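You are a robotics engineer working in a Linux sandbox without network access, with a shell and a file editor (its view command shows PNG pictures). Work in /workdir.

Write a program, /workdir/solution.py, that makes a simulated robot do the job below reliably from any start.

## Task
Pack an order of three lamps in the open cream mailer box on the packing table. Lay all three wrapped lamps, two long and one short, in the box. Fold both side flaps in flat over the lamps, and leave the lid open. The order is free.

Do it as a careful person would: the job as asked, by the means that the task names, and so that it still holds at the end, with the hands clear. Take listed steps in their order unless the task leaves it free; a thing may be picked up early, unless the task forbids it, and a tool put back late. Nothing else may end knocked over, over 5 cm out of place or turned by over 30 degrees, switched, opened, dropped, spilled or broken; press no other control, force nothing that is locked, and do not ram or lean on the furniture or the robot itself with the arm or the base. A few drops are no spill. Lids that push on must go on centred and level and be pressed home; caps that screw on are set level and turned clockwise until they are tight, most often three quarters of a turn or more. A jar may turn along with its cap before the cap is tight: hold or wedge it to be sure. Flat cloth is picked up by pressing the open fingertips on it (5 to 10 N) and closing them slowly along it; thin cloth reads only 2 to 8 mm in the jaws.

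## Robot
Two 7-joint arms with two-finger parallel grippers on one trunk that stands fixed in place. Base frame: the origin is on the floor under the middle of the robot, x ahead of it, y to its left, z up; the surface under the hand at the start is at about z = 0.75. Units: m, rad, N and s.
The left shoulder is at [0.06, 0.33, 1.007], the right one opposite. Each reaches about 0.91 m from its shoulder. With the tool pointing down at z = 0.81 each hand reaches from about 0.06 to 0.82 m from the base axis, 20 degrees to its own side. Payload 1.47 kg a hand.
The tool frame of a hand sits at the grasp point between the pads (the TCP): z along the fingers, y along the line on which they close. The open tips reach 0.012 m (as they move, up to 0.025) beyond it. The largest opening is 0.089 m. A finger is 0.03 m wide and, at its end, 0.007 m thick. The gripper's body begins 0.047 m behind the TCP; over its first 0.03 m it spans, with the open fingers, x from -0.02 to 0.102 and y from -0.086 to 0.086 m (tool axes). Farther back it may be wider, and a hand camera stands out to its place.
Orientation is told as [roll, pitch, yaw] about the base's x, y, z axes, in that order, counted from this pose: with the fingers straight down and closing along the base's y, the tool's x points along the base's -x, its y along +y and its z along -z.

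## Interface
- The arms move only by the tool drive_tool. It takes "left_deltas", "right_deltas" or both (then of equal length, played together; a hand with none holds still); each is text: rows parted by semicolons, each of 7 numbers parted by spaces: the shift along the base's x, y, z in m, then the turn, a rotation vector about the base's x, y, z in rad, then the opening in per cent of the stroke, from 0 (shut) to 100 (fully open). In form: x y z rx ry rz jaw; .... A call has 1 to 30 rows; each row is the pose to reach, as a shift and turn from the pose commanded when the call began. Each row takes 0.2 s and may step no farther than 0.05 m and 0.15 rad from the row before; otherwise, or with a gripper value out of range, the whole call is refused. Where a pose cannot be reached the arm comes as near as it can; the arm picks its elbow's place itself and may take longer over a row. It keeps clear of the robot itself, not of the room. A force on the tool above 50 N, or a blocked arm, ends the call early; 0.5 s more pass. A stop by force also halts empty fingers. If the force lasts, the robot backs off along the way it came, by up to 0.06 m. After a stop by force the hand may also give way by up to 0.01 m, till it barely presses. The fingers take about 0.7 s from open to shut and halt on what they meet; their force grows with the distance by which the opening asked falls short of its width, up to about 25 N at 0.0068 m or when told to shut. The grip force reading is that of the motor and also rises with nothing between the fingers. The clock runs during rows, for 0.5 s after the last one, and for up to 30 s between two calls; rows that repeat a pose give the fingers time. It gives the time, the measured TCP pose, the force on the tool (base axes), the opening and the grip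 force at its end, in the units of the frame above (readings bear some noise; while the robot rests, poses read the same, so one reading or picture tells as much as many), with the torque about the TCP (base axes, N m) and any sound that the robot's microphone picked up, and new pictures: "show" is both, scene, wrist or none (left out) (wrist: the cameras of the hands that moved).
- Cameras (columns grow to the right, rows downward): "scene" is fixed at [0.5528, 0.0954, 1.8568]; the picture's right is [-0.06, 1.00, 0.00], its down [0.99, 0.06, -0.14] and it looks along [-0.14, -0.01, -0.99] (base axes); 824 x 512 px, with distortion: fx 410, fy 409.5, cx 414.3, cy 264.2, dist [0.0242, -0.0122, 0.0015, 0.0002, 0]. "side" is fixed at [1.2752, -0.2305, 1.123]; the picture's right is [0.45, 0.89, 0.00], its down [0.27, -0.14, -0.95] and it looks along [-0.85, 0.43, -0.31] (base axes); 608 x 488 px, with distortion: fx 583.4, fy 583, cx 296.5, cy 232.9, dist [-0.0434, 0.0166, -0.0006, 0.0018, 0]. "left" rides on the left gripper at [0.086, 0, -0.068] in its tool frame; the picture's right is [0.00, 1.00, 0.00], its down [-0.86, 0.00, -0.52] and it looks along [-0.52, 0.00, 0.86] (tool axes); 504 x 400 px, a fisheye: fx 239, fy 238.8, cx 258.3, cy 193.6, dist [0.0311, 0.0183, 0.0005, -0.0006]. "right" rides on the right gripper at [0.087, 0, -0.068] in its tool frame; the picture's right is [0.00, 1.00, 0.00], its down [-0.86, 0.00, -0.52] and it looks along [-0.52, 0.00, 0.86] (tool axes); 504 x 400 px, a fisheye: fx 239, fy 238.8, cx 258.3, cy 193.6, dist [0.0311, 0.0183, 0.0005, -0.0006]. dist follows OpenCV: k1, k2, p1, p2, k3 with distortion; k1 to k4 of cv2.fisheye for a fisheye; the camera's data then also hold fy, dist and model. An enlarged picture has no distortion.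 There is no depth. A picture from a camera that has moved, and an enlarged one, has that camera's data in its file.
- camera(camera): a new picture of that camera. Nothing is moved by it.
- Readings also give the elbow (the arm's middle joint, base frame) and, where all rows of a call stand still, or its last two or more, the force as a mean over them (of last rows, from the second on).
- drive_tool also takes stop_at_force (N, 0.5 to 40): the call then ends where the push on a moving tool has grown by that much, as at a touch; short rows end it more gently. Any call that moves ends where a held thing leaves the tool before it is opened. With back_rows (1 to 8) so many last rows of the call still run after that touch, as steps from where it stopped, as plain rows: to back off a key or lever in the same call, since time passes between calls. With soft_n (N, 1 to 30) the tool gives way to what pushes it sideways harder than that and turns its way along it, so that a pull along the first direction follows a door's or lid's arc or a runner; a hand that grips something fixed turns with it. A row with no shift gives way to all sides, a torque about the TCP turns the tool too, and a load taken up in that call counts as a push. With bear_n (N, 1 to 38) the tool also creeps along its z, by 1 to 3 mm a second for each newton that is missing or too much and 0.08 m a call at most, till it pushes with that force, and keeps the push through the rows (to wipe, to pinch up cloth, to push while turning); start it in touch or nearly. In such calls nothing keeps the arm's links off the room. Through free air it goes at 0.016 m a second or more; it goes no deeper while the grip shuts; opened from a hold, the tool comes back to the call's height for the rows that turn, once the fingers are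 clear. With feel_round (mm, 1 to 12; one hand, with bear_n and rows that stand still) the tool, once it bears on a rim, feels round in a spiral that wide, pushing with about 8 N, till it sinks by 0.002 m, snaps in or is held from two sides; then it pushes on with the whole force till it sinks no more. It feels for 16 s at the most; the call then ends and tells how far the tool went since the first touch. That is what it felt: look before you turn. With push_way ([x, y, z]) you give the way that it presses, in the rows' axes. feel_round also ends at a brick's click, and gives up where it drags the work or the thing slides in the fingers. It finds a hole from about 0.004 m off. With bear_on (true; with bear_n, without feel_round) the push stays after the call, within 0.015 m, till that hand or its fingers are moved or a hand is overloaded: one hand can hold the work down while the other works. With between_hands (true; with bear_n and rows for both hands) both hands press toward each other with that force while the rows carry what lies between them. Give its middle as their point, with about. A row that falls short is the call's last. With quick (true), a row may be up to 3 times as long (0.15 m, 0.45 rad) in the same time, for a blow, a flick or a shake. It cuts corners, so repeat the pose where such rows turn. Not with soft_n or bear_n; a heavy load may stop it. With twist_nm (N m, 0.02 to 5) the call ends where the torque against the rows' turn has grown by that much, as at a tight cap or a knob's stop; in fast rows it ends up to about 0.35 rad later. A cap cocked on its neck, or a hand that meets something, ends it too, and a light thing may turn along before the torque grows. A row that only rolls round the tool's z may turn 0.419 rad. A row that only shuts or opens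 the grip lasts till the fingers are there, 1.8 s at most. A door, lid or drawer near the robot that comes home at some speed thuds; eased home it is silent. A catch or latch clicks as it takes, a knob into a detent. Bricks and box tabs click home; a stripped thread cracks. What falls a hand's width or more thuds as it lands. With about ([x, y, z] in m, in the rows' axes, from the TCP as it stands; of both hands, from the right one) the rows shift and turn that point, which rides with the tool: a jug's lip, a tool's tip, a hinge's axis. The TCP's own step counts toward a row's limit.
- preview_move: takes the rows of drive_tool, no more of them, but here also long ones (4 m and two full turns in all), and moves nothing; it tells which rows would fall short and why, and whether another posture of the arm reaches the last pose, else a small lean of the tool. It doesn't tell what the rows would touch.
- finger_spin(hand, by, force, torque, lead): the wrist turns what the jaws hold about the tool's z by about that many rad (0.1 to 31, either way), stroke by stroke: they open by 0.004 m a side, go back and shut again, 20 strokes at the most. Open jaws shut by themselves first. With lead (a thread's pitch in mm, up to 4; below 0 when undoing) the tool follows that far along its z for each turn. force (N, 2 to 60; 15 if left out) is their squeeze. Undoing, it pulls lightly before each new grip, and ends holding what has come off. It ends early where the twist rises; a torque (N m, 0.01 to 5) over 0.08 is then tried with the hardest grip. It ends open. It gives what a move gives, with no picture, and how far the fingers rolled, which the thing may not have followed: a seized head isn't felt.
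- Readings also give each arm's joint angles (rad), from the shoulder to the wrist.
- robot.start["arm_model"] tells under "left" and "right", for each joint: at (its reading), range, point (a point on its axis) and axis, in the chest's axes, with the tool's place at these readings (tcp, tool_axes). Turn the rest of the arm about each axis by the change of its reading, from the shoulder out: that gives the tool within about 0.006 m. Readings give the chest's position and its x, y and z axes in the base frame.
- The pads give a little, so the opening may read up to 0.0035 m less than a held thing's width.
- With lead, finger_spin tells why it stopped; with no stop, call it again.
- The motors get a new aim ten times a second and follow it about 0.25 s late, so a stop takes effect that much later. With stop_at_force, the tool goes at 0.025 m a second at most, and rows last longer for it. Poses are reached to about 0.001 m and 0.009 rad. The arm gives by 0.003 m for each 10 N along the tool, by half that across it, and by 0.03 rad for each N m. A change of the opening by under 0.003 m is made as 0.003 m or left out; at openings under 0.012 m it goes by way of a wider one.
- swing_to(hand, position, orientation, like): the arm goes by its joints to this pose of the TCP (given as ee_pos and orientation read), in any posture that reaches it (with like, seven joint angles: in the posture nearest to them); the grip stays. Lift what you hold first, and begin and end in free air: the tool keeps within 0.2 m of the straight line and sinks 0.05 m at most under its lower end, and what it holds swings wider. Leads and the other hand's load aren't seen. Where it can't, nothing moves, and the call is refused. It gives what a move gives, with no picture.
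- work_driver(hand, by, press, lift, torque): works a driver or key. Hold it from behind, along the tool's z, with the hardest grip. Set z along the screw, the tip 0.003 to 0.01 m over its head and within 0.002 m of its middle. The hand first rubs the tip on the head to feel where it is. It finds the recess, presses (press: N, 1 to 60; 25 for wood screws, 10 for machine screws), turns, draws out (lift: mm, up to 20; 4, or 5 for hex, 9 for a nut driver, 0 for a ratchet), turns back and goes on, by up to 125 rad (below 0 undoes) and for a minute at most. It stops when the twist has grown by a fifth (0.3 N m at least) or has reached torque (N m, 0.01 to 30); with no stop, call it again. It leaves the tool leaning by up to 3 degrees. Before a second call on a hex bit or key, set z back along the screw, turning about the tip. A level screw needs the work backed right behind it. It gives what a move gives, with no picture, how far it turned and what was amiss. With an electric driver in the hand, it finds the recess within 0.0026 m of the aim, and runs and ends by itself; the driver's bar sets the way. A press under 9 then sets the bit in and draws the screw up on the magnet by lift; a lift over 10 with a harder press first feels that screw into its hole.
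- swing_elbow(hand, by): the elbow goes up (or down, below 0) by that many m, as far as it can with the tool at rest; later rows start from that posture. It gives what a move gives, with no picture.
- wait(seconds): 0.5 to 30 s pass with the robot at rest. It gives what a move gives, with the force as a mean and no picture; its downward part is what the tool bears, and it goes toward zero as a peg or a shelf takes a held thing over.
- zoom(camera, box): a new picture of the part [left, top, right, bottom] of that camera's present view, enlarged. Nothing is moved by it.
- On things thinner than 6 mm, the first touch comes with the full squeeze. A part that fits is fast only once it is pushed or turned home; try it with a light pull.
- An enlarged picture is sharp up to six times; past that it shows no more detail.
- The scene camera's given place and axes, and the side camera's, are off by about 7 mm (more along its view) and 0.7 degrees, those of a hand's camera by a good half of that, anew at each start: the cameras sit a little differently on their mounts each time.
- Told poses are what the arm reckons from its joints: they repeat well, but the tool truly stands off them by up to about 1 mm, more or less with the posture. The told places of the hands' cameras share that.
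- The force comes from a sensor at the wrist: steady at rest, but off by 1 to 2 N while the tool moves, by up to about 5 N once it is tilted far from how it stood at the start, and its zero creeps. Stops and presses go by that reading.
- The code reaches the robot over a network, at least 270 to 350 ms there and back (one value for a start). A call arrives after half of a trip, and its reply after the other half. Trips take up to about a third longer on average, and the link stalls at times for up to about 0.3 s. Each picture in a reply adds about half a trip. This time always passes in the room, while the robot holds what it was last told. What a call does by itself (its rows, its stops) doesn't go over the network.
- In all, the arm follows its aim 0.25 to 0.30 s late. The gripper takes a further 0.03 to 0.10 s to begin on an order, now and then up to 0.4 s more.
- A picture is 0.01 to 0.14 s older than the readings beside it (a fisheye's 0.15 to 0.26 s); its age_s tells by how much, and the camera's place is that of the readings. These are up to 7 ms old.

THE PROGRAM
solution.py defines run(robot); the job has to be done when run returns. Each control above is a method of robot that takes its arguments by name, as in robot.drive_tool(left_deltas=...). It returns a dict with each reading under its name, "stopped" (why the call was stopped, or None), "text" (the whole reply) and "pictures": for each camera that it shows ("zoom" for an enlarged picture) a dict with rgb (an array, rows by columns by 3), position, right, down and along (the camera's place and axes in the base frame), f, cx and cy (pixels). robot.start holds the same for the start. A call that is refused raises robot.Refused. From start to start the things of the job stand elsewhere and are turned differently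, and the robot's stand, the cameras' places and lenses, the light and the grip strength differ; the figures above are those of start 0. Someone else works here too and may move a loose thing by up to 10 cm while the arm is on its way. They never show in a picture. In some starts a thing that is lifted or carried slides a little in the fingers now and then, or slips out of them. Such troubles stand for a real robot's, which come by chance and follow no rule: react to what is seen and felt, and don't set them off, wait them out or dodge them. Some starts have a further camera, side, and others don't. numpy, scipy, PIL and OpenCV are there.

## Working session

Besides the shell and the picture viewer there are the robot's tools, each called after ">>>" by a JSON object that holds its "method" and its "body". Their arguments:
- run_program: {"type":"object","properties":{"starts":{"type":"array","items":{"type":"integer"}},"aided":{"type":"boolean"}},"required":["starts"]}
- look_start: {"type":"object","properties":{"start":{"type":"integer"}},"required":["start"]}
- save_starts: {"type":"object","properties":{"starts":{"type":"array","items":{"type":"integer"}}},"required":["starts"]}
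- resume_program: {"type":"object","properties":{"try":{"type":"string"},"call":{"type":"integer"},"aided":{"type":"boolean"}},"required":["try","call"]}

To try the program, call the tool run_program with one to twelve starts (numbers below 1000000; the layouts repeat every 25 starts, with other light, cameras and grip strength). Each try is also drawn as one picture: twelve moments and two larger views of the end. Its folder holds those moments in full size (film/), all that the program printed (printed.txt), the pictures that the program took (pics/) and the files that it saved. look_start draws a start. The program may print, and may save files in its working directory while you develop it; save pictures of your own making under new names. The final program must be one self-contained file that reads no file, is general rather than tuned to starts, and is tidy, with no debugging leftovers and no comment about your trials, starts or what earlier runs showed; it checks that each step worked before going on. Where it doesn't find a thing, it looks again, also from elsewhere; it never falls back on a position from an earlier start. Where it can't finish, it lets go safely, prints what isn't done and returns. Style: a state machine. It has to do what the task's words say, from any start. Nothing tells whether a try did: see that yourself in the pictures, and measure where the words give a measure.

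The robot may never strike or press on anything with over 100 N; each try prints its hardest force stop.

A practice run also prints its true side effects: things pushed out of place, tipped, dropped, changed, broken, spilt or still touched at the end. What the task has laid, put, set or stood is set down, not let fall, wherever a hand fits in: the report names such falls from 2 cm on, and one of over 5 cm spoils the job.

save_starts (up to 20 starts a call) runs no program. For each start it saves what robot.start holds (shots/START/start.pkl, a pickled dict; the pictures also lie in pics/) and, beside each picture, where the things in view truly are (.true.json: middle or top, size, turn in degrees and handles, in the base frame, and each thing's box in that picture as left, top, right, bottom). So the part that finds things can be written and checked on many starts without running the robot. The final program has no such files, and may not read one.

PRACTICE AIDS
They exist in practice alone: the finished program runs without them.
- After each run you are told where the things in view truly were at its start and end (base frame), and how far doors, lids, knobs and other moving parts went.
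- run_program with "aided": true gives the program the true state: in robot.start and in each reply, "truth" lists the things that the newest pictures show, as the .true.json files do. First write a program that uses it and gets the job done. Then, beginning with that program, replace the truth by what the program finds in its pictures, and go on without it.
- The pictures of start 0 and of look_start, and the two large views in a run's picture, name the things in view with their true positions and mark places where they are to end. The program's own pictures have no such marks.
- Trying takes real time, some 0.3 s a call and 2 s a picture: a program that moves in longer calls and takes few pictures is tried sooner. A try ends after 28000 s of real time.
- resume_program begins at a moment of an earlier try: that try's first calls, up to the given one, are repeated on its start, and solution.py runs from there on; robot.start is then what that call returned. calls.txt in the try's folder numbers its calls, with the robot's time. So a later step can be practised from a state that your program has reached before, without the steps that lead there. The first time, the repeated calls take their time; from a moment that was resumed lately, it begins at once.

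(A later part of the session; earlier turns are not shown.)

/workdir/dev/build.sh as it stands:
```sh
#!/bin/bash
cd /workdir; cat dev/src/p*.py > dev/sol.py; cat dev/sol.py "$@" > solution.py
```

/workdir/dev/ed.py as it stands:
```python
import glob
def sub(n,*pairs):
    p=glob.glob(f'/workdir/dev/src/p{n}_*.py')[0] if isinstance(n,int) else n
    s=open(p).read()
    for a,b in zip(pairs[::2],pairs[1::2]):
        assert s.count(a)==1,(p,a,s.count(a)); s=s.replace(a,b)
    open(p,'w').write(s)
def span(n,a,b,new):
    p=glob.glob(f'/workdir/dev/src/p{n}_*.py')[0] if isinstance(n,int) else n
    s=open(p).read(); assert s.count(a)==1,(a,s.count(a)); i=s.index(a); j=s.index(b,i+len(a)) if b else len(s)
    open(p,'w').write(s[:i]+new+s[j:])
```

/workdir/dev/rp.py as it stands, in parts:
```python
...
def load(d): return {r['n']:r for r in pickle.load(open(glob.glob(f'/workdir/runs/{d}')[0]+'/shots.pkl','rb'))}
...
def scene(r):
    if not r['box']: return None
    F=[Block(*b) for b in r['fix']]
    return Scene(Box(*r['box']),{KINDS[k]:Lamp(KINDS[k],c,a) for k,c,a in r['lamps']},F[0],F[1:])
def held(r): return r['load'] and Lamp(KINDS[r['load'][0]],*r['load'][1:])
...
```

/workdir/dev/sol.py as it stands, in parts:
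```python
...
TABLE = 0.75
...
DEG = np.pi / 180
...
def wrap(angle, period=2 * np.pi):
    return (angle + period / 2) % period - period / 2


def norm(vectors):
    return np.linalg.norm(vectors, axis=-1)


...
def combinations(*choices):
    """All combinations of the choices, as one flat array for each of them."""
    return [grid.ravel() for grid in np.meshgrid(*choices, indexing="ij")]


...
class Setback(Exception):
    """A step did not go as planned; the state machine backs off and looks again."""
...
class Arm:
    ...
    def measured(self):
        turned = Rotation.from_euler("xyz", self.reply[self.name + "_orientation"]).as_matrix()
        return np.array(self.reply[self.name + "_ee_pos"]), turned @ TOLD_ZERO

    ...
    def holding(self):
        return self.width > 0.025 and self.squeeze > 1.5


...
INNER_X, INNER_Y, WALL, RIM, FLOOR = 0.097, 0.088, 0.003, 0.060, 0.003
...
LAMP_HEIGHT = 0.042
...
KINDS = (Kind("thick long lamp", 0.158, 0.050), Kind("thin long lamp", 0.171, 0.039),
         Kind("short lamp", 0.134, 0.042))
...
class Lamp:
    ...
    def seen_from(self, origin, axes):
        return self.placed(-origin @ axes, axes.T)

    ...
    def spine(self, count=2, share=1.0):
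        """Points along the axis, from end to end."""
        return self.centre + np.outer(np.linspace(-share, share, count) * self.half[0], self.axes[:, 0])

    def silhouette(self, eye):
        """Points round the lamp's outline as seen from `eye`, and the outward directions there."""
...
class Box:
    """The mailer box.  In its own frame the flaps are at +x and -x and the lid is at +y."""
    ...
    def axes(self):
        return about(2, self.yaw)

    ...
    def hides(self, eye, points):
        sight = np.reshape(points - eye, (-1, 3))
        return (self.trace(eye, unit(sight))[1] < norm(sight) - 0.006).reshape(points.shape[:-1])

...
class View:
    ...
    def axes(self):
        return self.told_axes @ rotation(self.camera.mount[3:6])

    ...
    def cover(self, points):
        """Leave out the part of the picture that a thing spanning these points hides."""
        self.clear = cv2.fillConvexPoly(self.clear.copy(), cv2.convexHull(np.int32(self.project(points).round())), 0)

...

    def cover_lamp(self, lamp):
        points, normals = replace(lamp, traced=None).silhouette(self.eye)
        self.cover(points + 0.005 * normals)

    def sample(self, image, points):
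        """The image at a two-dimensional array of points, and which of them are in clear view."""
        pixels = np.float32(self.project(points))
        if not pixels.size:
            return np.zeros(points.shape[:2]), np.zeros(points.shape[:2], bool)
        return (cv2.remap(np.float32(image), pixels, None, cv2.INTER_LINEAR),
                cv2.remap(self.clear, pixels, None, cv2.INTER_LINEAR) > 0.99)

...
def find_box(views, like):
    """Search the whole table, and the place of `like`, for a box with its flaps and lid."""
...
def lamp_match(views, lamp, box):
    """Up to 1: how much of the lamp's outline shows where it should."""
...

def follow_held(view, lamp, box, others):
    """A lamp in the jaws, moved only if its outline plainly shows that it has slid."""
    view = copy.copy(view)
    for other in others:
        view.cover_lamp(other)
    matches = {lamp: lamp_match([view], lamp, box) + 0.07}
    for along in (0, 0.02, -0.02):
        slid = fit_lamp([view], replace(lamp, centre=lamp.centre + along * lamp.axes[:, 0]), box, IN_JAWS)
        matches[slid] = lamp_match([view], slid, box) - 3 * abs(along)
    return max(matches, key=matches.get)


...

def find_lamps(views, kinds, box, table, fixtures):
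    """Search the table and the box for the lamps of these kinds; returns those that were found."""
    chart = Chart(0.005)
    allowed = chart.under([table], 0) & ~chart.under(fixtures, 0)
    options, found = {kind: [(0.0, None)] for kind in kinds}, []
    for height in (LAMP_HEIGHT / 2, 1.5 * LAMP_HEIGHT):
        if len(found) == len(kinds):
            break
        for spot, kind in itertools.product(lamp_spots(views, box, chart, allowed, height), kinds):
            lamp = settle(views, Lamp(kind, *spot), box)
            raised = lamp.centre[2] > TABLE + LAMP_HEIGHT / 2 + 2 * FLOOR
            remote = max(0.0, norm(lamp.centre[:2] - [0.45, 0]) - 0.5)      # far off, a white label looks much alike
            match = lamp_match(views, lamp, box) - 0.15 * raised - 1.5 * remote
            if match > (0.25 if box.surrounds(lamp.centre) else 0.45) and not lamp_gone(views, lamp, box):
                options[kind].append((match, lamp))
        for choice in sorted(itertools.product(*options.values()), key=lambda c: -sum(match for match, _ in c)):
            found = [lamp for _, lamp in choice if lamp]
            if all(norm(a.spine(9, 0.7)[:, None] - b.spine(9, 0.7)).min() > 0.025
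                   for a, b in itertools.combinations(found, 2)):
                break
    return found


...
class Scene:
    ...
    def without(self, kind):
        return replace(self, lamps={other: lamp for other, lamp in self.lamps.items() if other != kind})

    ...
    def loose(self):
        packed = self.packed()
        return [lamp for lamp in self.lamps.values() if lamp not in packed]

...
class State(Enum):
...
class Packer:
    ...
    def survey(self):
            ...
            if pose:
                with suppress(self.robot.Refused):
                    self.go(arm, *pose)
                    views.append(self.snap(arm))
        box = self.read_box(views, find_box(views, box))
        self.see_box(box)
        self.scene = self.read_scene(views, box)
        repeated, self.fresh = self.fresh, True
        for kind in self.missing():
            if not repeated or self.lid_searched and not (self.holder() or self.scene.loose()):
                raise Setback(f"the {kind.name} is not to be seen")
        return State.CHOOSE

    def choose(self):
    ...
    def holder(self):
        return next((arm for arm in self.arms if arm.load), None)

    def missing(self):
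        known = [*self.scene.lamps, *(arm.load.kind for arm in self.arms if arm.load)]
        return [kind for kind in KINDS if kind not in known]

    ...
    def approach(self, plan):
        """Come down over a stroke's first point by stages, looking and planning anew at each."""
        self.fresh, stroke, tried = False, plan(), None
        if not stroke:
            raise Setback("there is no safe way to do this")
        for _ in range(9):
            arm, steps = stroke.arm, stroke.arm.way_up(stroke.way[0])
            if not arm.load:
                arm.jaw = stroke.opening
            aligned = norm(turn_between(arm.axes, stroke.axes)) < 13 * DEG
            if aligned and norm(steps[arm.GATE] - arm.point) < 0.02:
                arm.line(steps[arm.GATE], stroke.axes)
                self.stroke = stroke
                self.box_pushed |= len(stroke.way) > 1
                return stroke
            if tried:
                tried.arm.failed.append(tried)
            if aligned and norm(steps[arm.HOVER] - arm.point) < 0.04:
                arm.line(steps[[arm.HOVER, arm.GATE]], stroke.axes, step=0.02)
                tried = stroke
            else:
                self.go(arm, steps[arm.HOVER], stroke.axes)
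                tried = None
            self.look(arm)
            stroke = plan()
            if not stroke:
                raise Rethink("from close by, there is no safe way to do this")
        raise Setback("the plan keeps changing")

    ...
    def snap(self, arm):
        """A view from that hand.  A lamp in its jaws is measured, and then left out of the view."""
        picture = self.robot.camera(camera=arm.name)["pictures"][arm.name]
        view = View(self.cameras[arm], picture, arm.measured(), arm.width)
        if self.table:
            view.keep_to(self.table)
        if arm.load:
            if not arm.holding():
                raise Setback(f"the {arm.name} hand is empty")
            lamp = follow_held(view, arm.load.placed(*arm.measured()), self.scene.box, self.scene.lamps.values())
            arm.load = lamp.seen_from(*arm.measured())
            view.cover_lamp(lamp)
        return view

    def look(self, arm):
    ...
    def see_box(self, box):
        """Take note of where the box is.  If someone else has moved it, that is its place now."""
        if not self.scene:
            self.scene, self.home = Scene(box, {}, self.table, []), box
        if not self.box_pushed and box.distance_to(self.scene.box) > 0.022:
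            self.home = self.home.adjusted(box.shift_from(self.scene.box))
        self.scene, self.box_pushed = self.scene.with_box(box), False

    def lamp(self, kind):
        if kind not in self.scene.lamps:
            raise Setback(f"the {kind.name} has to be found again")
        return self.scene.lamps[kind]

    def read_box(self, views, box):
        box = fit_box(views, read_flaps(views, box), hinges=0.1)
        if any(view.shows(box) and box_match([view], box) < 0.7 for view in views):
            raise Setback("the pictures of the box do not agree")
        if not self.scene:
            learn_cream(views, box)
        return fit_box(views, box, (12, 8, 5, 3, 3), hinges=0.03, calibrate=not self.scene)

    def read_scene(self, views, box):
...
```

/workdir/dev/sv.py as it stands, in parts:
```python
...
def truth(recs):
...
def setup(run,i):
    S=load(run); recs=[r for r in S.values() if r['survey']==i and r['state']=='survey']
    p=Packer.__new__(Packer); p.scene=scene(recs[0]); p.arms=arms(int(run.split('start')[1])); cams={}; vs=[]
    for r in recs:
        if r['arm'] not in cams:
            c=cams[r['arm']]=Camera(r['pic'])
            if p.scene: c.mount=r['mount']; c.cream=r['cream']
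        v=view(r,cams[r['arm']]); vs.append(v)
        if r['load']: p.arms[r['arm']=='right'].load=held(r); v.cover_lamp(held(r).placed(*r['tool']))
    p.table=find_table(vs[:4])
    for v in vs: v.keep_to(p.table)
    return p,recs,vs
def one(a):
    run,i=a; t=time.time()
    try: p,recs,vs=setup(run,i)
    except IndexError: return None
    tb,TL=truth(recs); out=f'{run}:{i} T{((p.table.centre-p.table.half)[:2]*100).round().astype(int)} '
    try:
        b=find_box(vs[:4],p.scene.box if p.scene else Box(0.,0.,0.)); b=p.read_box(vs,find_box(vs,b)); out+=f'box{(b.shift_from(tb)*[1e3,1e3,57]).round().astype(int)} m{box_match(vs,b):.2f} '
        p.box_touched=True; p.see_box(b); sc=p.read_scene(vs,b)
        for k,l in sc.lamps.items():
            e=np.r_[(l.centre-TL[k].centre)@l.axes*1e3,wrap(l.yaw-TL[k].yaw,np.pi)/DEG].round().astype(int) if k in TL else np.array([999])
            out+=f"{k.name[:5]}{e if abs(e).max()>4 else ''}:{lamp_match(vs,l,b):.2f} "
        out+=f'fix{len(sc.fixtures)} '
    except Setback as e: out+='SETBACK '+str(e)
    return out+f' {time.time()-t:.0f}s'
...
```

```bash
cd /workdir && cat dev/src/p3_things.py; cat dev/rp.py dev/pl.py dev/dbg.py dev/fault.py
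```

```text
# --------------------------------------------------------------------------- the things

INNER_X, INNER_Y, WALL, RIM, FLOOR = 0.097, 0.088, 0.003, 0.060, 0.003
HINGE_X, HINGE_Z, FLAP_LENGTH, FLAP_HALF = 0.100, 0.058, 0.075, 0.084
SLOT_FROM, SLOT_TO, SLOT_HALF = 0.042, 0.054, 0.043
LID_LENGTH, LID_HALF, TUCK_LENGTH, TUCK_HALF, TUCK_FOLD = 0.177, 0.100, 0.030, 0.095, 68 * DEG
SIDES = (1, -1)
NOTHING, CREAM, KRAFT = 0, 1, 2
LAMP_HEIGHT = 0.042


@dataclass(frozen=True)
class Kind:
    name: str
    length: float
    width: float


KINDS = (Kind("thick long lamp", 0.158, 0.050), Kind("thin long lamp", 0.171, 0.039),
         Kind("short lamp", 0.134, 0.042))


@dataclass(frozen=True, eq=False)
class Lamp:
    """A wrapped lamp; the first of its axes runs along it."""
    kind: Kind
    centre: np.ndarray
    axes: np.ndarray
    traced: tuple = None        # while held: its outline as the camera saw it when gripped, in its own frame

    @property
    def yaw(self):
        return np.arctan2(self.axes[1, 0], self.axes[0, 0])

    @property
    def half(self):
        return np.array([self.kind.length, self.kind.width, LAMP_HEIGHT]) / 2

    def placed(self, origin, axes):
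        return replace(self, centre=origin + axes @ self.centre, axes=axes @ self.axes)

    def seen_from(self, origin, axes):
        return self.placed(-origin @ axes, axes.T)

    def adjusted(self, by):
        """The lamp shifted along and turned about its own axes."""
        return replace(self, centre=self.centre + self.axes @ by[:3], axes=self.axes @ rotation(by[3:]))

    def blocks(self):
        """Two crossed blocks stand in for the rounded section."""
        return [Block(self.centre, self.axes, self.half - cut) for cut in ([0, 0, 0.007], [0, 0.007, 0])]

    def spine(self, count=2, share=1.0):
        """Points along the axis, from end to end."""
        return self.centre + np.outer(np.linspace(-share, share, count) * self.half[0], self.axes[:, 0])

    def silhouette(self, eye):
        """Points round the lamp's outline as seen from `eye`, and the outward directions there."""
        if self.traced:
            return self.centre + self.traced[0] @ self.axes.T, self.traced[1] @ self.axes.T
        circle = heading(np.arange(20) * 18 * DEG)[:, [2, 0, 1]]
        section = np.sign(circle) * np.abs(circle) ** np.where(circle[:, 2:] > 0, 1.0, 0.5) * self.half
        end = np.concatenate([section + [self.half[0] - 0.02, 0, 0],       # the wrap is pinched flat at its ends
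                              section * [1, 0.75, 0.26] + [self.half[0] - 0.0015, 0, -0.005]])
        skin = self.centre + np.concatenate([end, end * [-1, 1, 1]]) @ self.axes.T
        ahead = unit(self.centre - eye)
        across = unit(np.cross(ahead, self.axes[:, 0]))
        flat = (skin - eye) @ np.c_[across, np.cross(ahead, across)] / ((skin - eye) @ ahead)[:, None]
        order = cv2.convexHull(np.float32(flat), returnPoints=False).ravel()
        loop = skin[[*order, order[0]]]
        run = np.r_[0, np.cumsum(norm(np.diff(loop, axis=0)))]
        points = np.transpose([np.interp(np.arange(0, run[-1], 0.005), run, column) for column in loop.T])
        normals = unit(np.cross(np.roll(points, 1, axis=0) - np.roll(points, -1, axis=0), points - eye))
        return points, normals * np.sign(dot(normals, points - self.centre))[:, None]


def sheet(hinge, across, outward, half, length, start=0.0):
    """A card that runs `outward` from the middle of its hinge; across x outward is its cream side."""
    across, outward = np.array(across, dtype=float), np.array(outward, dtype=float)
    return Block(hinge + outward * (start + length) / 2, np.c_[across, outward, np.cross(across, outward)],
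                 np.array([half, (length - start) / 2, 0.0]))


@dataclass(frozen=True)
class Box:
    """The mailer box.  In its own frame the flaps are at +x and -x and the lid is at +y."""
    x: float
    y: float
    yaw: float
    flaps: tuple = (110 * DEG, 110 * DEG)       # in the order of SIDES; 0 is folded flat
    lid: float = 181 * DEG

    @property
    def origin(self):
        return np.array([self.x, self.y, TABLE])

    @property
    def axes(self):
        return about(2, self.yaw)

    def to_world(self, points):
        return np.asarray(points) @ self.axes.T + self.origin

    def to_own(self, points):
        return (points - self.origin) @ self.axes

    def adjusted(self, by):
        """The box with its pose changed, and its flaps and lid as well if `by` is that long."""
        x, y, yaw, *flaps, lid = np.pad(by, (0, 6 - len(by))) + [self.x, self.y, self.yaw, *self.flaps, self.lid]
        return Box(x, y, yaw, tuple(flaps), lid)

    def shift_from(self, other):
        return np.array([self.x - other.x, self.y - other.y, wrap(self.yaw - other.yaw)])

    def distance_to(self, other):
        """About how far the walls would have to move to get there."""
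        shift = self.shift_from(other)
        return norm(shift[:2]) + HINGE_X * abs(shift[2])

    def flap(self, side):
        return self.flaps[SIDES.index(side)]

    def with_flap(self, side, angle):
        return replace(self, flaps=tuple(angle if s == side else self.flap(s) for s in SIDES))

    def surrounds(self, point):
        return bool(np.all(np.abs(self.to_own(point)[..., :2]) < [INNER_X + WALL, INNER_Y + WALL]))

    def flap_sheet(self, side, half=FLAP_HALF, length=FLAP_LENGTH, start=0.0):
        outward = [-side * np.cos(self.flap(side)), 0, np.sin(self.flap(side))]
        card = sheet(np.array([side * HINGE_X, 0, HINGE_Z]), [0, -side, 0], outward, half, length, start)
        return replace(card, centre=card.centre + 0.001 * card.axes[:, 2]).placed(self.origin, self.axes)

    def tray_sheets(self):
        cards = [sheet(np.array([0, -INNER_Y, FLOOR]), [1, 0, 0], [0, 1, 0], INNER_X, 2 * INNER_Y)]
        for side in SIDES:
            cards.append(sheet(np.array([side * INNER_X, 0, 0]), [0, -side, 0], UP, INNER_Y, HINGE_Z))
            cards.append(sheet(np.array([0, side * INNER_Y, 0]), [side, 0, 0], UP, INNER_X, RIM))
        return [card.placed(self.origin, self.axes) for card in cards]

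    def lid_sheets(self):
        hinge = np.array([0, INNER_Y + WALL, RIM + 0.002])
        lid, tuck = (np.array([0, -np.cos(a), np.sin(a)]) for a in (self.lid, self.lid - TUCK_FOLD))
        cards = [sheet(hinge, [1, 0, 0], lid, LID_HALF, LID_LENGTH, -WALL),
                 sheet(hinge + LID_LENGTH * lid, [1, 0, 0], tuck, TUCK_HALF, TUCK_LENGTH)]
        return [card.placed(self.origin, self.axes) for card in cards]

    def sheets(self, flaps=SIDES):
        return self.tray_sheets() + self.lid_sheets() + [self.flap_sheet(side) for side in flaps]

    def slots(self):
        return [self.flap_sheet(side, SLOT_HALF, SLOT_TO, SLOT_FROM) for side in SIDES]

    def blocks(self, flaps=SIDES):
        """Walls, lid and the given flaps, with their thickness."""
        return [Block(card.centre - WALL / 2 * card.axes[:, 2], card.axes, card.half + [0, 0, WALL / 2])
                for card in self.sheets(flaps)[1:]]

    def trace(self, eye, rays):
        """What each ray meets first (NOTHING, CREAM or KRAFT), and how far away."""
        def meet(card):
            start, way = (eye - card.centre) @ card.axes, rays @ card.axes
            distance = -start[2] / np.where(np.abs(way[:, 2]) < 1e-9, 1e-9, way[:, 2])
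            spot = start[:2] + distance[:, None] * way[:, :2]
            return np.where((distance > 0) & np.all(np.abs(spot) < card.half[:2], axis=1), distance, np.inf)

        cards = self.sheets()
        distances = np.array([meet(card) for card in cards])
        distances[-2:][np.isfinite([meet(slot) for slot in self.slots()])] = np.inf
        faces = np.array([CREAM if (eye - card.centre) @ card.axes[:, 2] > 0 else KRAFT for card in cards])
        nearest = distances.min(axis=0)
        return np.where(np.isfinite(nearest), faces[distances.argmin(axis=0)], NOTHING), nearest

    def hides(self, eye, points):
        sight = np.reshape(points - eye, (-1, 3))
        return (self.trace(eye, unit(sight))[1] < norm(sight) - 0.006).reshape(points.shape[:-1])

    def bears(self, lamp):
        """Whether a part of the lamp lies in the box or on it."""
        return self.hides(lamp.centre - 10 * UP, lamp.spine(9)).any()

    def outline(self):
        """Points along the edges of all cards, and the edges' directions."""
        points, directions = [], []
        for card in self.sheets()[1:] + self.slots():
            for run, over in ((0, 1), (1, 0)):
                count = int(card.half[run] / 0.004)
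                along = np.outer(np.linspace(-1, 1, count + 2)[1:-1] * card.half[run], card.axes[:, run])
                for side in SIDES:
                    points.append(card.centre + along + side * card.half[over] * card.axes[:, over])
                    directions.append(np.tile(card.axes[:, run], (count, 1)))
        return np.concatenate(points), np.concatenate(directions)


"""replay: python dev/rp.py RUNDIR cols width n1 n2 ...  -> dev/m.png (model before the look drawn in)"""
import pickle,sys,glob,time
sys.path.insert(0,'/workdir/dev')
from mont import *
from sol import *
np.set_printoptions(precision=1,suppress=True,linewidth=170)
def load(d): return {r['n']:r for r in pickle.load(open(glob.glob(f'/workdir/runs/{d}')[0]+'/shots.pkl','rb'))}
def view(r,cam=None):
    c=cam or Camera(r['pic'])
    if not cam: c.mount=r['mount']; c.cream=r['cream']
    return View(c,r['pic'],r['tool'],r['w'])
def scene(r):
    if not r['box']: return None
    F=[Block(*b) for b in r['fix']]
    return Scene(Box(*r['box']),{KINDS[k]:Lamp(KINDS[k],c,a) for k,c,a in r['lamps']},F[0],F[1:])
def held(r): return r['load'] and Lamp(KINDS[r['load'][0]],*r['load'][1:])
def draw(r,v=None,box=None,lamps=None):
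    v=v or view(r); sc=scene(r); im=r['pic']['rgb'][...,::-1].copy()
    box=box or (sc and sc.box)
    if lamps is None: lamps=(list(sc.lamps.values()) if sc else [])+([held(r).placed(*r['tool'])] if r['load'] else [])
    if box:
        for q in v.project(box.outline()[0][cream_outline(v,box)[0]]): cv2.circle(im,np.int32(q.round()),1,(0,0,255),-1)
    for l in lamps:
        for q in v.project(l.silhouette(v.eye)[0]): cv2.circle(im,np.int32(q.round()),1,(0,255,0),-1)
    cv2.putText(im,f"{r['n']} {r['state']}",(5,20),0,.6,(0,255,255),2)
    return im
if __name__=='__main__':
    S=load(sys.argv[1]); montage([draw(S[int(n)]) for n in sys.argv[4:]],'/workdir/dev/m.png',int(sys.argv[2]),int(sys.argv[3]))
"""planner helpers on recorded states"""
from rp import *
class R:
    start=pickle.load(open('/workdir/shots/0/start.pkl','rb'))
def arms(s=0):
    R.start=pickle.load(open(f'/workdir/shots/{s%25}/start.pkl','rb')); return [Arm(R,n) for n in('left','right')]
NAMES=[f'{n}{s}' for n in('pad','rib','knuckle','link','elbow') for s in '+-']+['palm','housing','camera','stalk','flange','load','load']
def why(sc,point,axes,opening,load=None,k=4):
    body=hand_blocks(opening)+(load.blocks() if load else [])
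    on=['wall+x','wall+y','wall-x','wall-y','lid','tuck','flap+','flap-']+['fix']*len(sc.fixtures)+[l.kind.name[:5] for l in sc.lamps.values() for _ in (0,1)]
    g=sorted((round(1e3*float(clearance([b],point,axes,[o])[0]),1),n,m) for b,n in zip(body,NAMES) for o,m in zip(sc.obstacles(),on))
    return g[:k]


# ======== debug tail
import pickle as _pk, time as _time, traceback as _tb
np.set_printoptions(precision=1, suppress=True, linewidth=200)
class _Spy:
    def __init__(s, r): s.r=r; s.start=r.start; s.Refused=r.Refused; s.truth=[]; s.pic=None; s.clock=0; s.f=open('log.txt','w'); s.n=0
    def log(s,*a): print(*a,file=s.f,flush=True)
    def __getattr__(s,k):
        def call(**kw):
            o=getattr(s.r,k)(**kw); s.n+=1; s.clock=o.get('clock',s.clock)
            if k=='camera': s.truth=o.get('truth') or []; s.pic=o['pictures'][kw['camera']]
            else:
                h=kw.get('hand') or ('left' if 'left_deltas' in kw else 'right')
                s.log('      .',s.n,k[0],'t%.1f'%s.clock,h[0],o[h+'_ee_pos'],'F',o[h+'_contact_force'],'w',o[h+'_grip_width'],o[h+'_finger_force'],'q',np.array(o[h+'_joint angles']))
                if o['stopped'] or o.get('heard'): s.log('    !',s.n,o['stopped'],o.get('heard',''),o[h+'_contact_force'])
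            return o
        return call
def _terr(p,truth):
    out=[]; T={t['name']:t for t in truth if 'top' not in t}; sc=p.scene
    if not sc: return ''
    r,l=T.get('mailer box right flap'),T.get('mailer box left flap')
    if r and l:
        a,b=np.array(r['pivot']),np.array(l['pivot']); tb=Box(*((a+b)/2)[:2],np.arctan2(*(a-b)[1::-1]))
        out.append(f"box{sc.box.shift_from(tb)*[1e3,1e3,57]} true {r['now']},{l['now']}")
    L=dict(sc.lamps); h=p.holder()
    if h: L[h.load.kind]=h.load.placed(*h.measured())
    for t in truth:
        if 'lamp' in t['name']:
            k=min(KINDS,key=lambda k:abs(k.length-max(t['size'])))
            if k in L: out.append(f"{k.name[:5]}{np.r_[(L[k].centre-t['centre'])@L[k].axes*1e3,wrap(L[k].yaw-(t['yaw']+90)*DEG,np.pi)/DEG].round().astype(int)}"+(f"t{t.get('tilt')}" if t.get('tilt') else ''))
    return ' '.join(out)
def _own(p):
    sc=p.scene
    if not sc: return ''
    b=sc.box; h=p.holder()
    return f"B({b.x:.3f},{b.y:.3f},{b.yaw/DEG:.1f}) f{np.array([*b.flaps,b.lid])/DEG} "+' '.join(f"{l.kind.name[:5]}{np.r_[b.to_own(l.centre)*1e3,wrap(l.yaw-b.yaw,np.pi)/DEG].round().astype(int)}" for l in sc.lamps.values() if b.surrounds(l.centre))+(f" held{np.r_[h.load.centre*1e3,np.arctan(h.load.axes[2,0]/h.load.axes[0,0])/DEG]}" if h else '')
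class _P(Packer):
    shots=[]
    def snap(s,arm):
        rec=dict(n=s.robot.n+1,arm=arm.name,tool=arm.measured(),w=arm.width,mount=s.cameras[arm].mount,cream=s.cameras[arm].cream,load=arm.load and (KINDS.index(arm.load.kind),arm.load.centre,arm.load.axes,arm.load.traced),
                 box=s.scene and tuple(vars(s.scene.box)[k] for k in('x','y','yaw','flaps','lid')),lamps=s.scene and [(KINDS.index(k),l.centre,l.axes) for k,l in s.scene.lamps.items()],fix=s.scene and [(b.centre,b.axes,b.half) for b in [s.scene.table]+s.scene.fixtures],survey=s.surveys,state=s.now)
        try: s.view=super().snap(arm); return s.view
        finally: rec.update(pic={k:v for k,v in s.robot.pic.items()},truth=s.robot.truth); s.shots.append(rec)
    def look(s,arm,*a,**k):
        try: return super().look(arm,*a,**k)
        finally: s.robot.log('   look',s.robot.n,arm.name[0],'z%.3f'%(arm.point[2]-TABLE),'m%.2f'%box_match([s.view],s.scene.box),_own(s),'|',_terr(s,s.robot.truth))
    def approach(s,*a,**k):
        st=super().approach(*a,**k); Q=st.axes
        s.robot.log(f"   stroke {st.arm.name} p{np.arcsin(Q[2,0])/DEG:.0f} r{np.arcsin(Q[2,1])/DEG:.0f} c{st.cost:.1f} o{st.opening:.3f}",st.way[-1]*1e3); return st
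def _wrap(name):
    def f(s):
        s.now=name
        try: r=getattr(Packer,name)(s)
        except Exception as e: s.robot.log('SETBACK',name,s.robot.n,repr(e)); raise
        if name=='survey': s.robot.log('   surveyed',_own(s),'|',_terr(s,s.robot.truth),'fix',[b.centre[:2]*100 for b in s.scene.fixtures])
        if r is not State.CHOOSE: s.robot.log(r.name,s.robot.n,'t%.0f'%s.robot.clock,s.kind and s.kind.name,s.side,'slid',s.scene and s.scene.box.shift_from(s.home)*[1e3,1e3,57])
        return r
    return f
for _s in State:
    if hasattr(Packer,_s.name.lower()): setattr(_P,_s.name.lower(),_wrap(_s.name.lower()))
def run(robot):
    p=_P(_Spy(robot))
    try: p.run()
    finally: _pk.dump(p.shots,open('shots.pkl','wb'))

# ======== own fault injection (practice only)
import zlib as _z
class _F(_P):
    def __init__(s,r):
        super().__init__(r); s.rng=np.random.default_rng(_z.crc32(r.start['pictures']['left']['rgb'].tobytes())+SEED)
        s.left=dict(FAULTS); s.nl=0
    def jolt(s,lo=0.03):
        a=s.rng.uniform(0,6.28); return np.r_[s.rng.uniform(lo,0.1)*np.array([np.cos(a),np.sin(a)]),s.rng.uniform(-.5,.5)]
    def want(s,k,p):
        if s.left.get(k,0)>0 and s.rng.random()<p: s.left[k]-=1; return True
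    def look(s,arm):
        if s.now=='pick' and not arm.load and s.kind in s.scene.lamps and arm.point[2]>TABLE+.1 and s.want('lamp',.3):
            j=s.jolt(); l=s.scene.lamps[s.kind]; s.robot.log('FAULT lamp',s.robot.n,j*[1e3,1e3,57])
            s.scene=s.scene.with_lamp(Lamp(l.kind,l.centre+[j[0],j[1],0],about(2,j[2])@l.axes))
            if arm.point[2]>TABLE+.2 or norm(arm.point-s.scene.box.origin)>.42:
                with suppress(Setback): arm.line(arm.point+[j[0],j[1],0])
        if s.now in('lay','nudge','fold','slide') and not s.stroke and s.want('box',.15):
            j=s.jolt()*[1,1,.6]; s.robot.log('FAULT box',s.robot.n,j*[1e3,1e3,57])
            s.scene=s.scene.with_box(s.scene.box.adjusted(j)); s.home=s.home.adjusted(j)
        return super().look(arm)
    def choose(s):
        if not s.holder() and not s.missing() and s.want('flap',.4):
            b=s.scene.box; a=s.rng.uniform(145,190)*DEG
            for side in s.rng.permutation(SIDES):
                for arm in s.arms:
                    w=b.to_world([[side*.085,-.062,.25],[side*.085,-.062,.135],[side*.15,-.062,.135],[side*.15,-.062,.025+.06+.058*np.tan(np.pi-a)],[side*.15,-.062,.25]])
                    for Q in tool_axes(b.yaw+np.array([-1,1])*np.pi/2):
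                        if b.flap(side)>1.5 and arm.reaches(w,Q).all():
                            s.robot.log('FAULT flap',s.robot.n,side,round(a/DEG)); s.go(arm,w[0],Q); arm.set_jaw(0); arm.line(w[1:],step=.008); s.fresh=False
                            return State.SURVEY
        if not s.holder() and s.want('cover',1):
            sc=s.scene; b=sc.box; J=np.transpose(combinations(np.arange(-10,3)*.02,np.arange(-8,9)*.02,np.arange(-3,4)*.2))
            c=[min(norm((b.adjusted(j).lid_sheets()[0].centre-l.centre)[:2]) for l in sc.lamps.values()) for j in J]
            for i in np.argsort(abs(np.array(c)-s.rng.uniform(0,.09))+.2*norm(J*[1,1,.15])):
                s.station=b.adjusted(J[i])
                if slides_freely(b,s.station,sc.obstacles()[8:]) and s.plan_slide()[0]:
                    s.robot.log('FAULT cover',s.robot.n,J[i]*[100,100,57],round(c[i],3)); s.slide(); return State.SURVEY
        return super().choose()
    def drop(s,arm):
        s.robot.log('FAULT drop',s.robot.n,s.scene.box.to_own(arm.point)*1e3); j=arm.jaw
        for o in (arm.width+.006,j): arm.jaw=o; arm.drive([(arm.point,arm.axes)])
    def go(s,arm,point,axes):
        if arm.load and s.now=='lay' and s.want('drop',.5):
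            f=s.rng.uniform(*DROP_AT); super().go(arm,arm.point+min(f,1)*(point-arm.point),axes if f>.5 else arm.axes)
            if f>1: arm.line(arm.point-[0,0,.1])
            s.drop(arm)
            if f>1: return
        super().go(arm,point,axes)
def run(robot):
    p=_F(_Spy(robot))
    try: p.run()
    finally: _pk.dump(p.shots,open('shots.pkl','wb'))
```

```bash
cd /workdir && bash dev/build.sh && sed -i 's/p.box_touched=True; p.see_box(b)/p.box_pushed=True; p.home=b; p.see_box(b)/' dev/sv.py && cd dev && time python sv.py 026_start53:5 026_start57:7 026_start58:7; ls ../runs | tail -30
```

```text
026_start53:5 T[ 24 -55] box[0 0 0] m0.97 thick:0.84 thin [ 329 -138    0   34]:0.66 short[-120 -488   27  -80]:0.52 fix4  11s
026_start57:7 T[ 24 -49] box[-1 -2  0] m0.97 thick:0.89 thin [150 229   0 -76]:0.58 short[-245 -254   59   70]:0.50 fix4  11s
026_start58:7 T[ 24 -44] box[-1  0  0] m0.97 thick:0.83 thin [ 99 352   0  84]:0.66 short[-308 -270   25   71]:0.49 fix4  11s
022_start55721
022_start600317
022_start733418
022_start7822
022_start820519
022_start901620
023_start1100
023_start1201
023_start1302
023_start1403
023_start1504
023_start1605
023_start1706
023_start1807
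023_start2008
023_start2109
023_start2210
023_start2311
024_start43
024_start44
024_start48
024_start50
024_start52
024_start56
025_start44
026_start53
026_start55
026_start57
026_start58
026_start69
real	0m22.312s
user	0m32.659s
sys	0m0.419s
```

```bash
cd /workdir/dev && cat > t21.py <<'E'
from sv import *
def frac(views,lamp,box,off):
    points, answers = lamp.spine(15, 0.85) + np.outer([0, -off, off], lamp.axes[:, 1])[:, None], []
    for view in views:
        wrapped, seen = view.sample(np.maximum(view.wrapped, view.hue > 0.3), points)
        answers.extend((wrapped.max(axis=0) if off>0 else wrapped.min(axis=0))[seen[0] & ~box.hides(view.eye, points[0])] > 0.5)
    return np.mean(answers)
def one(a):
    run,i=a
    try: p,recs,vs=setup(run,i)
    except IndexError: return None
    tb,TL=truth(recs); out=''
    try:
        b=find_box(vs[:4],p.scene.box if p.scene else Box(0.,0.,0.)); b=p.read_box(vs,find_box(vs,b))
        if min(b.flaps)<45*DEG: return None
        p.box_pushed=True; p.home=b; p.see_box(b); sc=p.read_scene(vs,b)
        for k,l in sc.lamps.items():
            e=np.r_[(l.centre-TL[k].centre)@l.axes*1e3,wrap(l.yaw-TL[k].yaw,np.pi)/DEG].round().astype(int) if k in TL else np.array([999])
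            if l.centre[2]>TABLE+.028 or abs(e).max()>8:
                V=[copy.copy(v) for v in vs]
                for v in V:
                    for o in sc.lamps.values():
                        if o is not l: v.cover_lamp(o)
                out+=f" {k.name[:5]}{e} z{l.centre[2]-TABLE:.3f} m{lamp_match(vs,l,b):.2f} cov{lamp_match(V,l,b):.2f} f{frac(vs,l,b,.01):.2f} fmin{frac(vs,l,b,-.01):.2f}"
        h=p.holder()
        miss=[k.name[:5] for k in KINDS if k not in sc.lamps and not(h and h.load.kind is k)]
        if miss: out+=f' missing {miss}'
    except Setback as e: out+='SETBACK '+str(e)
    return out and f'{run}:{i}'+out
if __name__=='__main__':
    jobs=[]
    for a in sys.argv[1:]:
        for d in sorted(glob.glob('/workdir/runs/'+a)):
            d=d.split('/')[-1]; jobs+=[(d,i) for i in sorted({r['survey'] for r in load(d).values()}) if i>1]
    print(len(jobs))
    with Pool(2) as P:
        for o in P.imap(one,jobs):
            if o: print(o,flush=True)
E
time python t21.py '024_*' '025_*' '026_*'
```

```text
95
024_start50:3 thin [1 1 2 3] z0.043 m0.83 cov0.83 f1.00 fmin1.00
026_start53:2 missing ['thin ']
026_start53:3 missing ['thin ']
026_start53:4 missing ['thin ']
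026_start53:5 thin [ 329 -138    0   34] z0.021 m0.66 cov0.66 f1.00 fmin1.00 short[-120 -488   27  -80] z0.050 m0.52 cov0.04 f1.00 fmin1.00
026_start53:6 missing ['thin ']
026_start53:7 missing ['thin ']
026_start53:8 thin [ 328 -141    0   35] z0.021 m0.66 cov0.66 f1.00 fmin1.00 short[-113 -490   23  -81] z0.050 m0.54 cov0.08 f1.00 fmin1.00
026_start53:9 missing ['thin ']
026_start53:10 missing ['thin ']
026_start53:11 thin [ 331 -134    0   34] z0.021 m0.66 cov0.66 f1.00 fmin1.00 short[-138 -485   34  -78] z0.050 m0.54 cov0.08 f1.00 fmin1.00
026_start53:12 missing ['thin ']
026_start53:13 missing ['thin ']
026_start53:14 thin [ 328 -140    0   35] z0.021 m0.68 cov0.68 f1.00 fmin1.00 short[-133 -485   29  -78] z0.050 m0.55 cov0.18 f1.00 fmin1.00
026_start53:15 missing ['thin ']
026_start53:16 missing ['thin ']
026_start53:17 thin [ 327 -141    0   35] z0.021 m0.67 cov0.67 f1.00 fmin1.00 short[-136 -485   30  -78] z0.049 m0.55 cov0.00 f1.00 fmin1.00
026_start53:18 missing ['thin ']
026_start53:19 missing ['thin ']
026_start53:20 thin [ 330 -136    0   34] z0.021 m0.68 cov0.68 f1.00 fmin1.00 short[-134 -485   33  -78] z0.050 m0.54 cov0.00 f1.00 fmin1.00
026_start53:21 missing ['thin ']
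026_start55:2 missing ['thick']
026_start55:3 missing ['thick']
026_start55:4 missing ['thick']
026_start55:5 missing ['thick']
026_start55:6 missing ['thick']
026_start55:7 missing ['thick']
026_start55:8 missing ['thick']
026_start55:9 missing ['thick']
026_start57:2 missing ['thin ']
026_start57:3 missing ['thin ']
026_start57:4 missing ['thin ']
026_start57:5 missing ['thin ']
026_start57:6 missing ['thin ']
026_start57:7 thin [150 229   0 -76] z0.021 m0.58 cov0.58 f0.86 fmin0.84 short[-245 -254   59   70] z0.055 m0.50 cov0.00 f1.00 fmin1.00
026_start57:8 thin [153 227   0 -76] z0.021 m0.64 cov0.64 f0.87 fmin0.84 short[-227 -266   26   66] z0.052 m0.41 cov0.00 f0.99 fmin0.99
026_start57:9 missing ['thin ']
026_start57:10 missing ['thin ']
026_start57:11 missing ['thin ']
026_start57:12 missing ['thin ']
026_start58:2 missing ['thin ']
026_start58:3 missing ['thin ']
026_start58:4 missing ['thin ']
026_start58:5 missing ['thin ']
026_start58:6 missing ['thin ']
026_start58:7 thin [ 99 352   0  84] z0.021 m0.66 cov0.66 f0.90 fmin0.90 short[-308 -270   25   71] z0.057 m0.49 cov0.00 f1.00 fmin0.97
026_start69:2 missing ['thin ', 'short']
026_start69:3 missing ['thin ', 'short']
026_start69:4 missing ['short']
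026_start69:5 missing ['short']
real	9m4.806s
user	17m50.413s
sys	0m5.092s
```

```bash
cd /workdir/dev && python - <<'E'
from ed import *
sub(4,'''    def cover_lamp(self, lamp):
        points, normals = replace(lamp, traced=None).silhouette(self.eye)
        self.cover(points + 0.005 * normals)
''','''    def without(self, lamps):
        """The same view with these lamps left out."""
        view = copy.copy(self)
        for lamp in lamps:
            points, normals = replace(lamp, traced=None).silhouette(self.eye)
            view.cover(points + 0.005 * normals)
        return view
''','''def follow_held(view, lamp, box, others):
    """A lamp in the jaws, moved only if its outline plainly shows that it has slid."""
    view = copy.copy(view)
    for other in others:
        view.cover_lamp(other)
''','''def follow_held(view, lamp, box):
    """A lamp in the jaws, moved only if its outline plainly shows that it has slid."""
''','''def find_lamps(views, kinds, box, table, fixtures):''','''def is_distinct(views, lamp, box, others):
    """Whether this is a lamp of its own, rather than a second reading of one of the others."""
    if any(norm(lamp.spine(9, 0.7)[:, None] - other.spine(9, 0.7)).min() < 0.025 for other in others):
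        return False
    return not lamp.raised or lamp_match([view.without(others) for view in views], lamp, box) > 0.3


def find_lamps(views, kinds, box, table, fixtures):''',
'''            raised = lamp.centre[2] > TABLE + LAMP_HEIGHT / 2 + 2 * FLOOR
''','',
'0.15 * raised - 1.5','0.15 * lamp.raised - 1.5',
'''            if all(norm(a.spine(9, 0.7)[:, None] - b.spine(9, 0.7)).min() > 0.025
                   for a, b in itertools.combinations(found, 2)):
''','''            if all(is_distinct(views, lamp, box, set(found) - {lamp}) for lamp in found):
''')
sub(3,'''    def placed(self, origin, axes):
        return replace(self, centre=origin''','''    @property
    def raised(self):
        return self.centre[2] > TABLE + LAMP_HEIGHT / 2 + 2 * FLOOR

    def placed(self, origin, axes):
        return replace(self, centre=origin''')
sub(6,'''        if arm.load:
            if not arm.holding():
                raise Setback(f"the {arm.name} hand is empty")
            lamp = follow_held(view, arm.load.placed(*arm.measured()), self.scene.box, self.scene.lamps.values())
            arm.load = lamp.seen_from(*arm.measured())
            view.cover_lamp(lamp)
        return view
''','''        if not arm.load:
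            return view
        if not arm.holding():
            raise Setback(f"the {arm.name} hand is empty")
        lamp = follow_held(view.without(self.scene.lamps.values()), arm.load.placed(*arm.measured()), self.scene.box)
        arm.load = lamp.seen_from(*arm.measured())
        return view.without([lamp])
''','''        for kind in self.missing():
            if not repeated or self.lid_searched and not (self.holder() or self.scene.loose()):
                raise Setback(f"the {kind.name} is not to be seen")
        return State.CHOOSE
''','''        more_to_do = self.holder() or self.scene.loose() or not self.lid_searched
        if self.missing() and not (repeated and more_to_do):
            raise Setback(f"the {self.missing()[0].name} is not to be seen")
        return State.CHOOSE
''')
sub('sv.py',"v.cover_lamp(held(r).placed(*r['tool']))","vs[-1]=v.without([held(r).placed(*r['tool'])])")
sub('t21.py','''                V=[copy.copy(v) for v in vs]
                for v in V:
                    for o in sc.lamps.values():
                        if o is not l: v.cover_lamp(o)
''','''                V=[v.without(set(sc.lamps.values())-{l}) for v in vs]
''')
E
grep -n cover_lamp src/* *.py | grep -v good_ | grep -v '^sol' | cut -c1-100; bash build.sh; cd /workdir/dev; time python sv.py 026_start53:5,14 026_start57:7,8 026_start58:7 024_start50:3; awk 'length>120{print FILENAME": "FNR": "length}' src/*; python -m pyflakes sol.py
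```

```text
fh.py:4:        view.cover_lamp(other)
fh2.py:4:        view.cover_lamp(other)
026_start53:5 T[ 24 -55] box[0 0 0] m0.97 thick:0.84 short:0.73 fix4  14s
026_start53:14 T[ 24 -55] box[1 0 0] m0.97 thick:0.84 short:0.73 fix4  16s
026_start57:7 T[ 24 -49] box[-1 -2  0] m0.97 thick:0.89 short:0.80 fix4  13s
026_start57:8 T[ 24 -49] box[-1 -2  0] m0.97 thick:0.86 short:0.82 fix3  14s
026_start58:7 T[ 24 -44] box[-1  0  0] m0.97 thick:0.83 short:0.79 fix4  13s
024_start50:3 T[ 18 -49] box[-2 -1  0] m0.95 thick:0.83 thin :0.83 short:0.87 fix3  10s
src/p6_job.py: 102: 121
real	0m41.100s
user	1m19.287s
sys	0m0.891s
python3.13: No module named pyflakes
```

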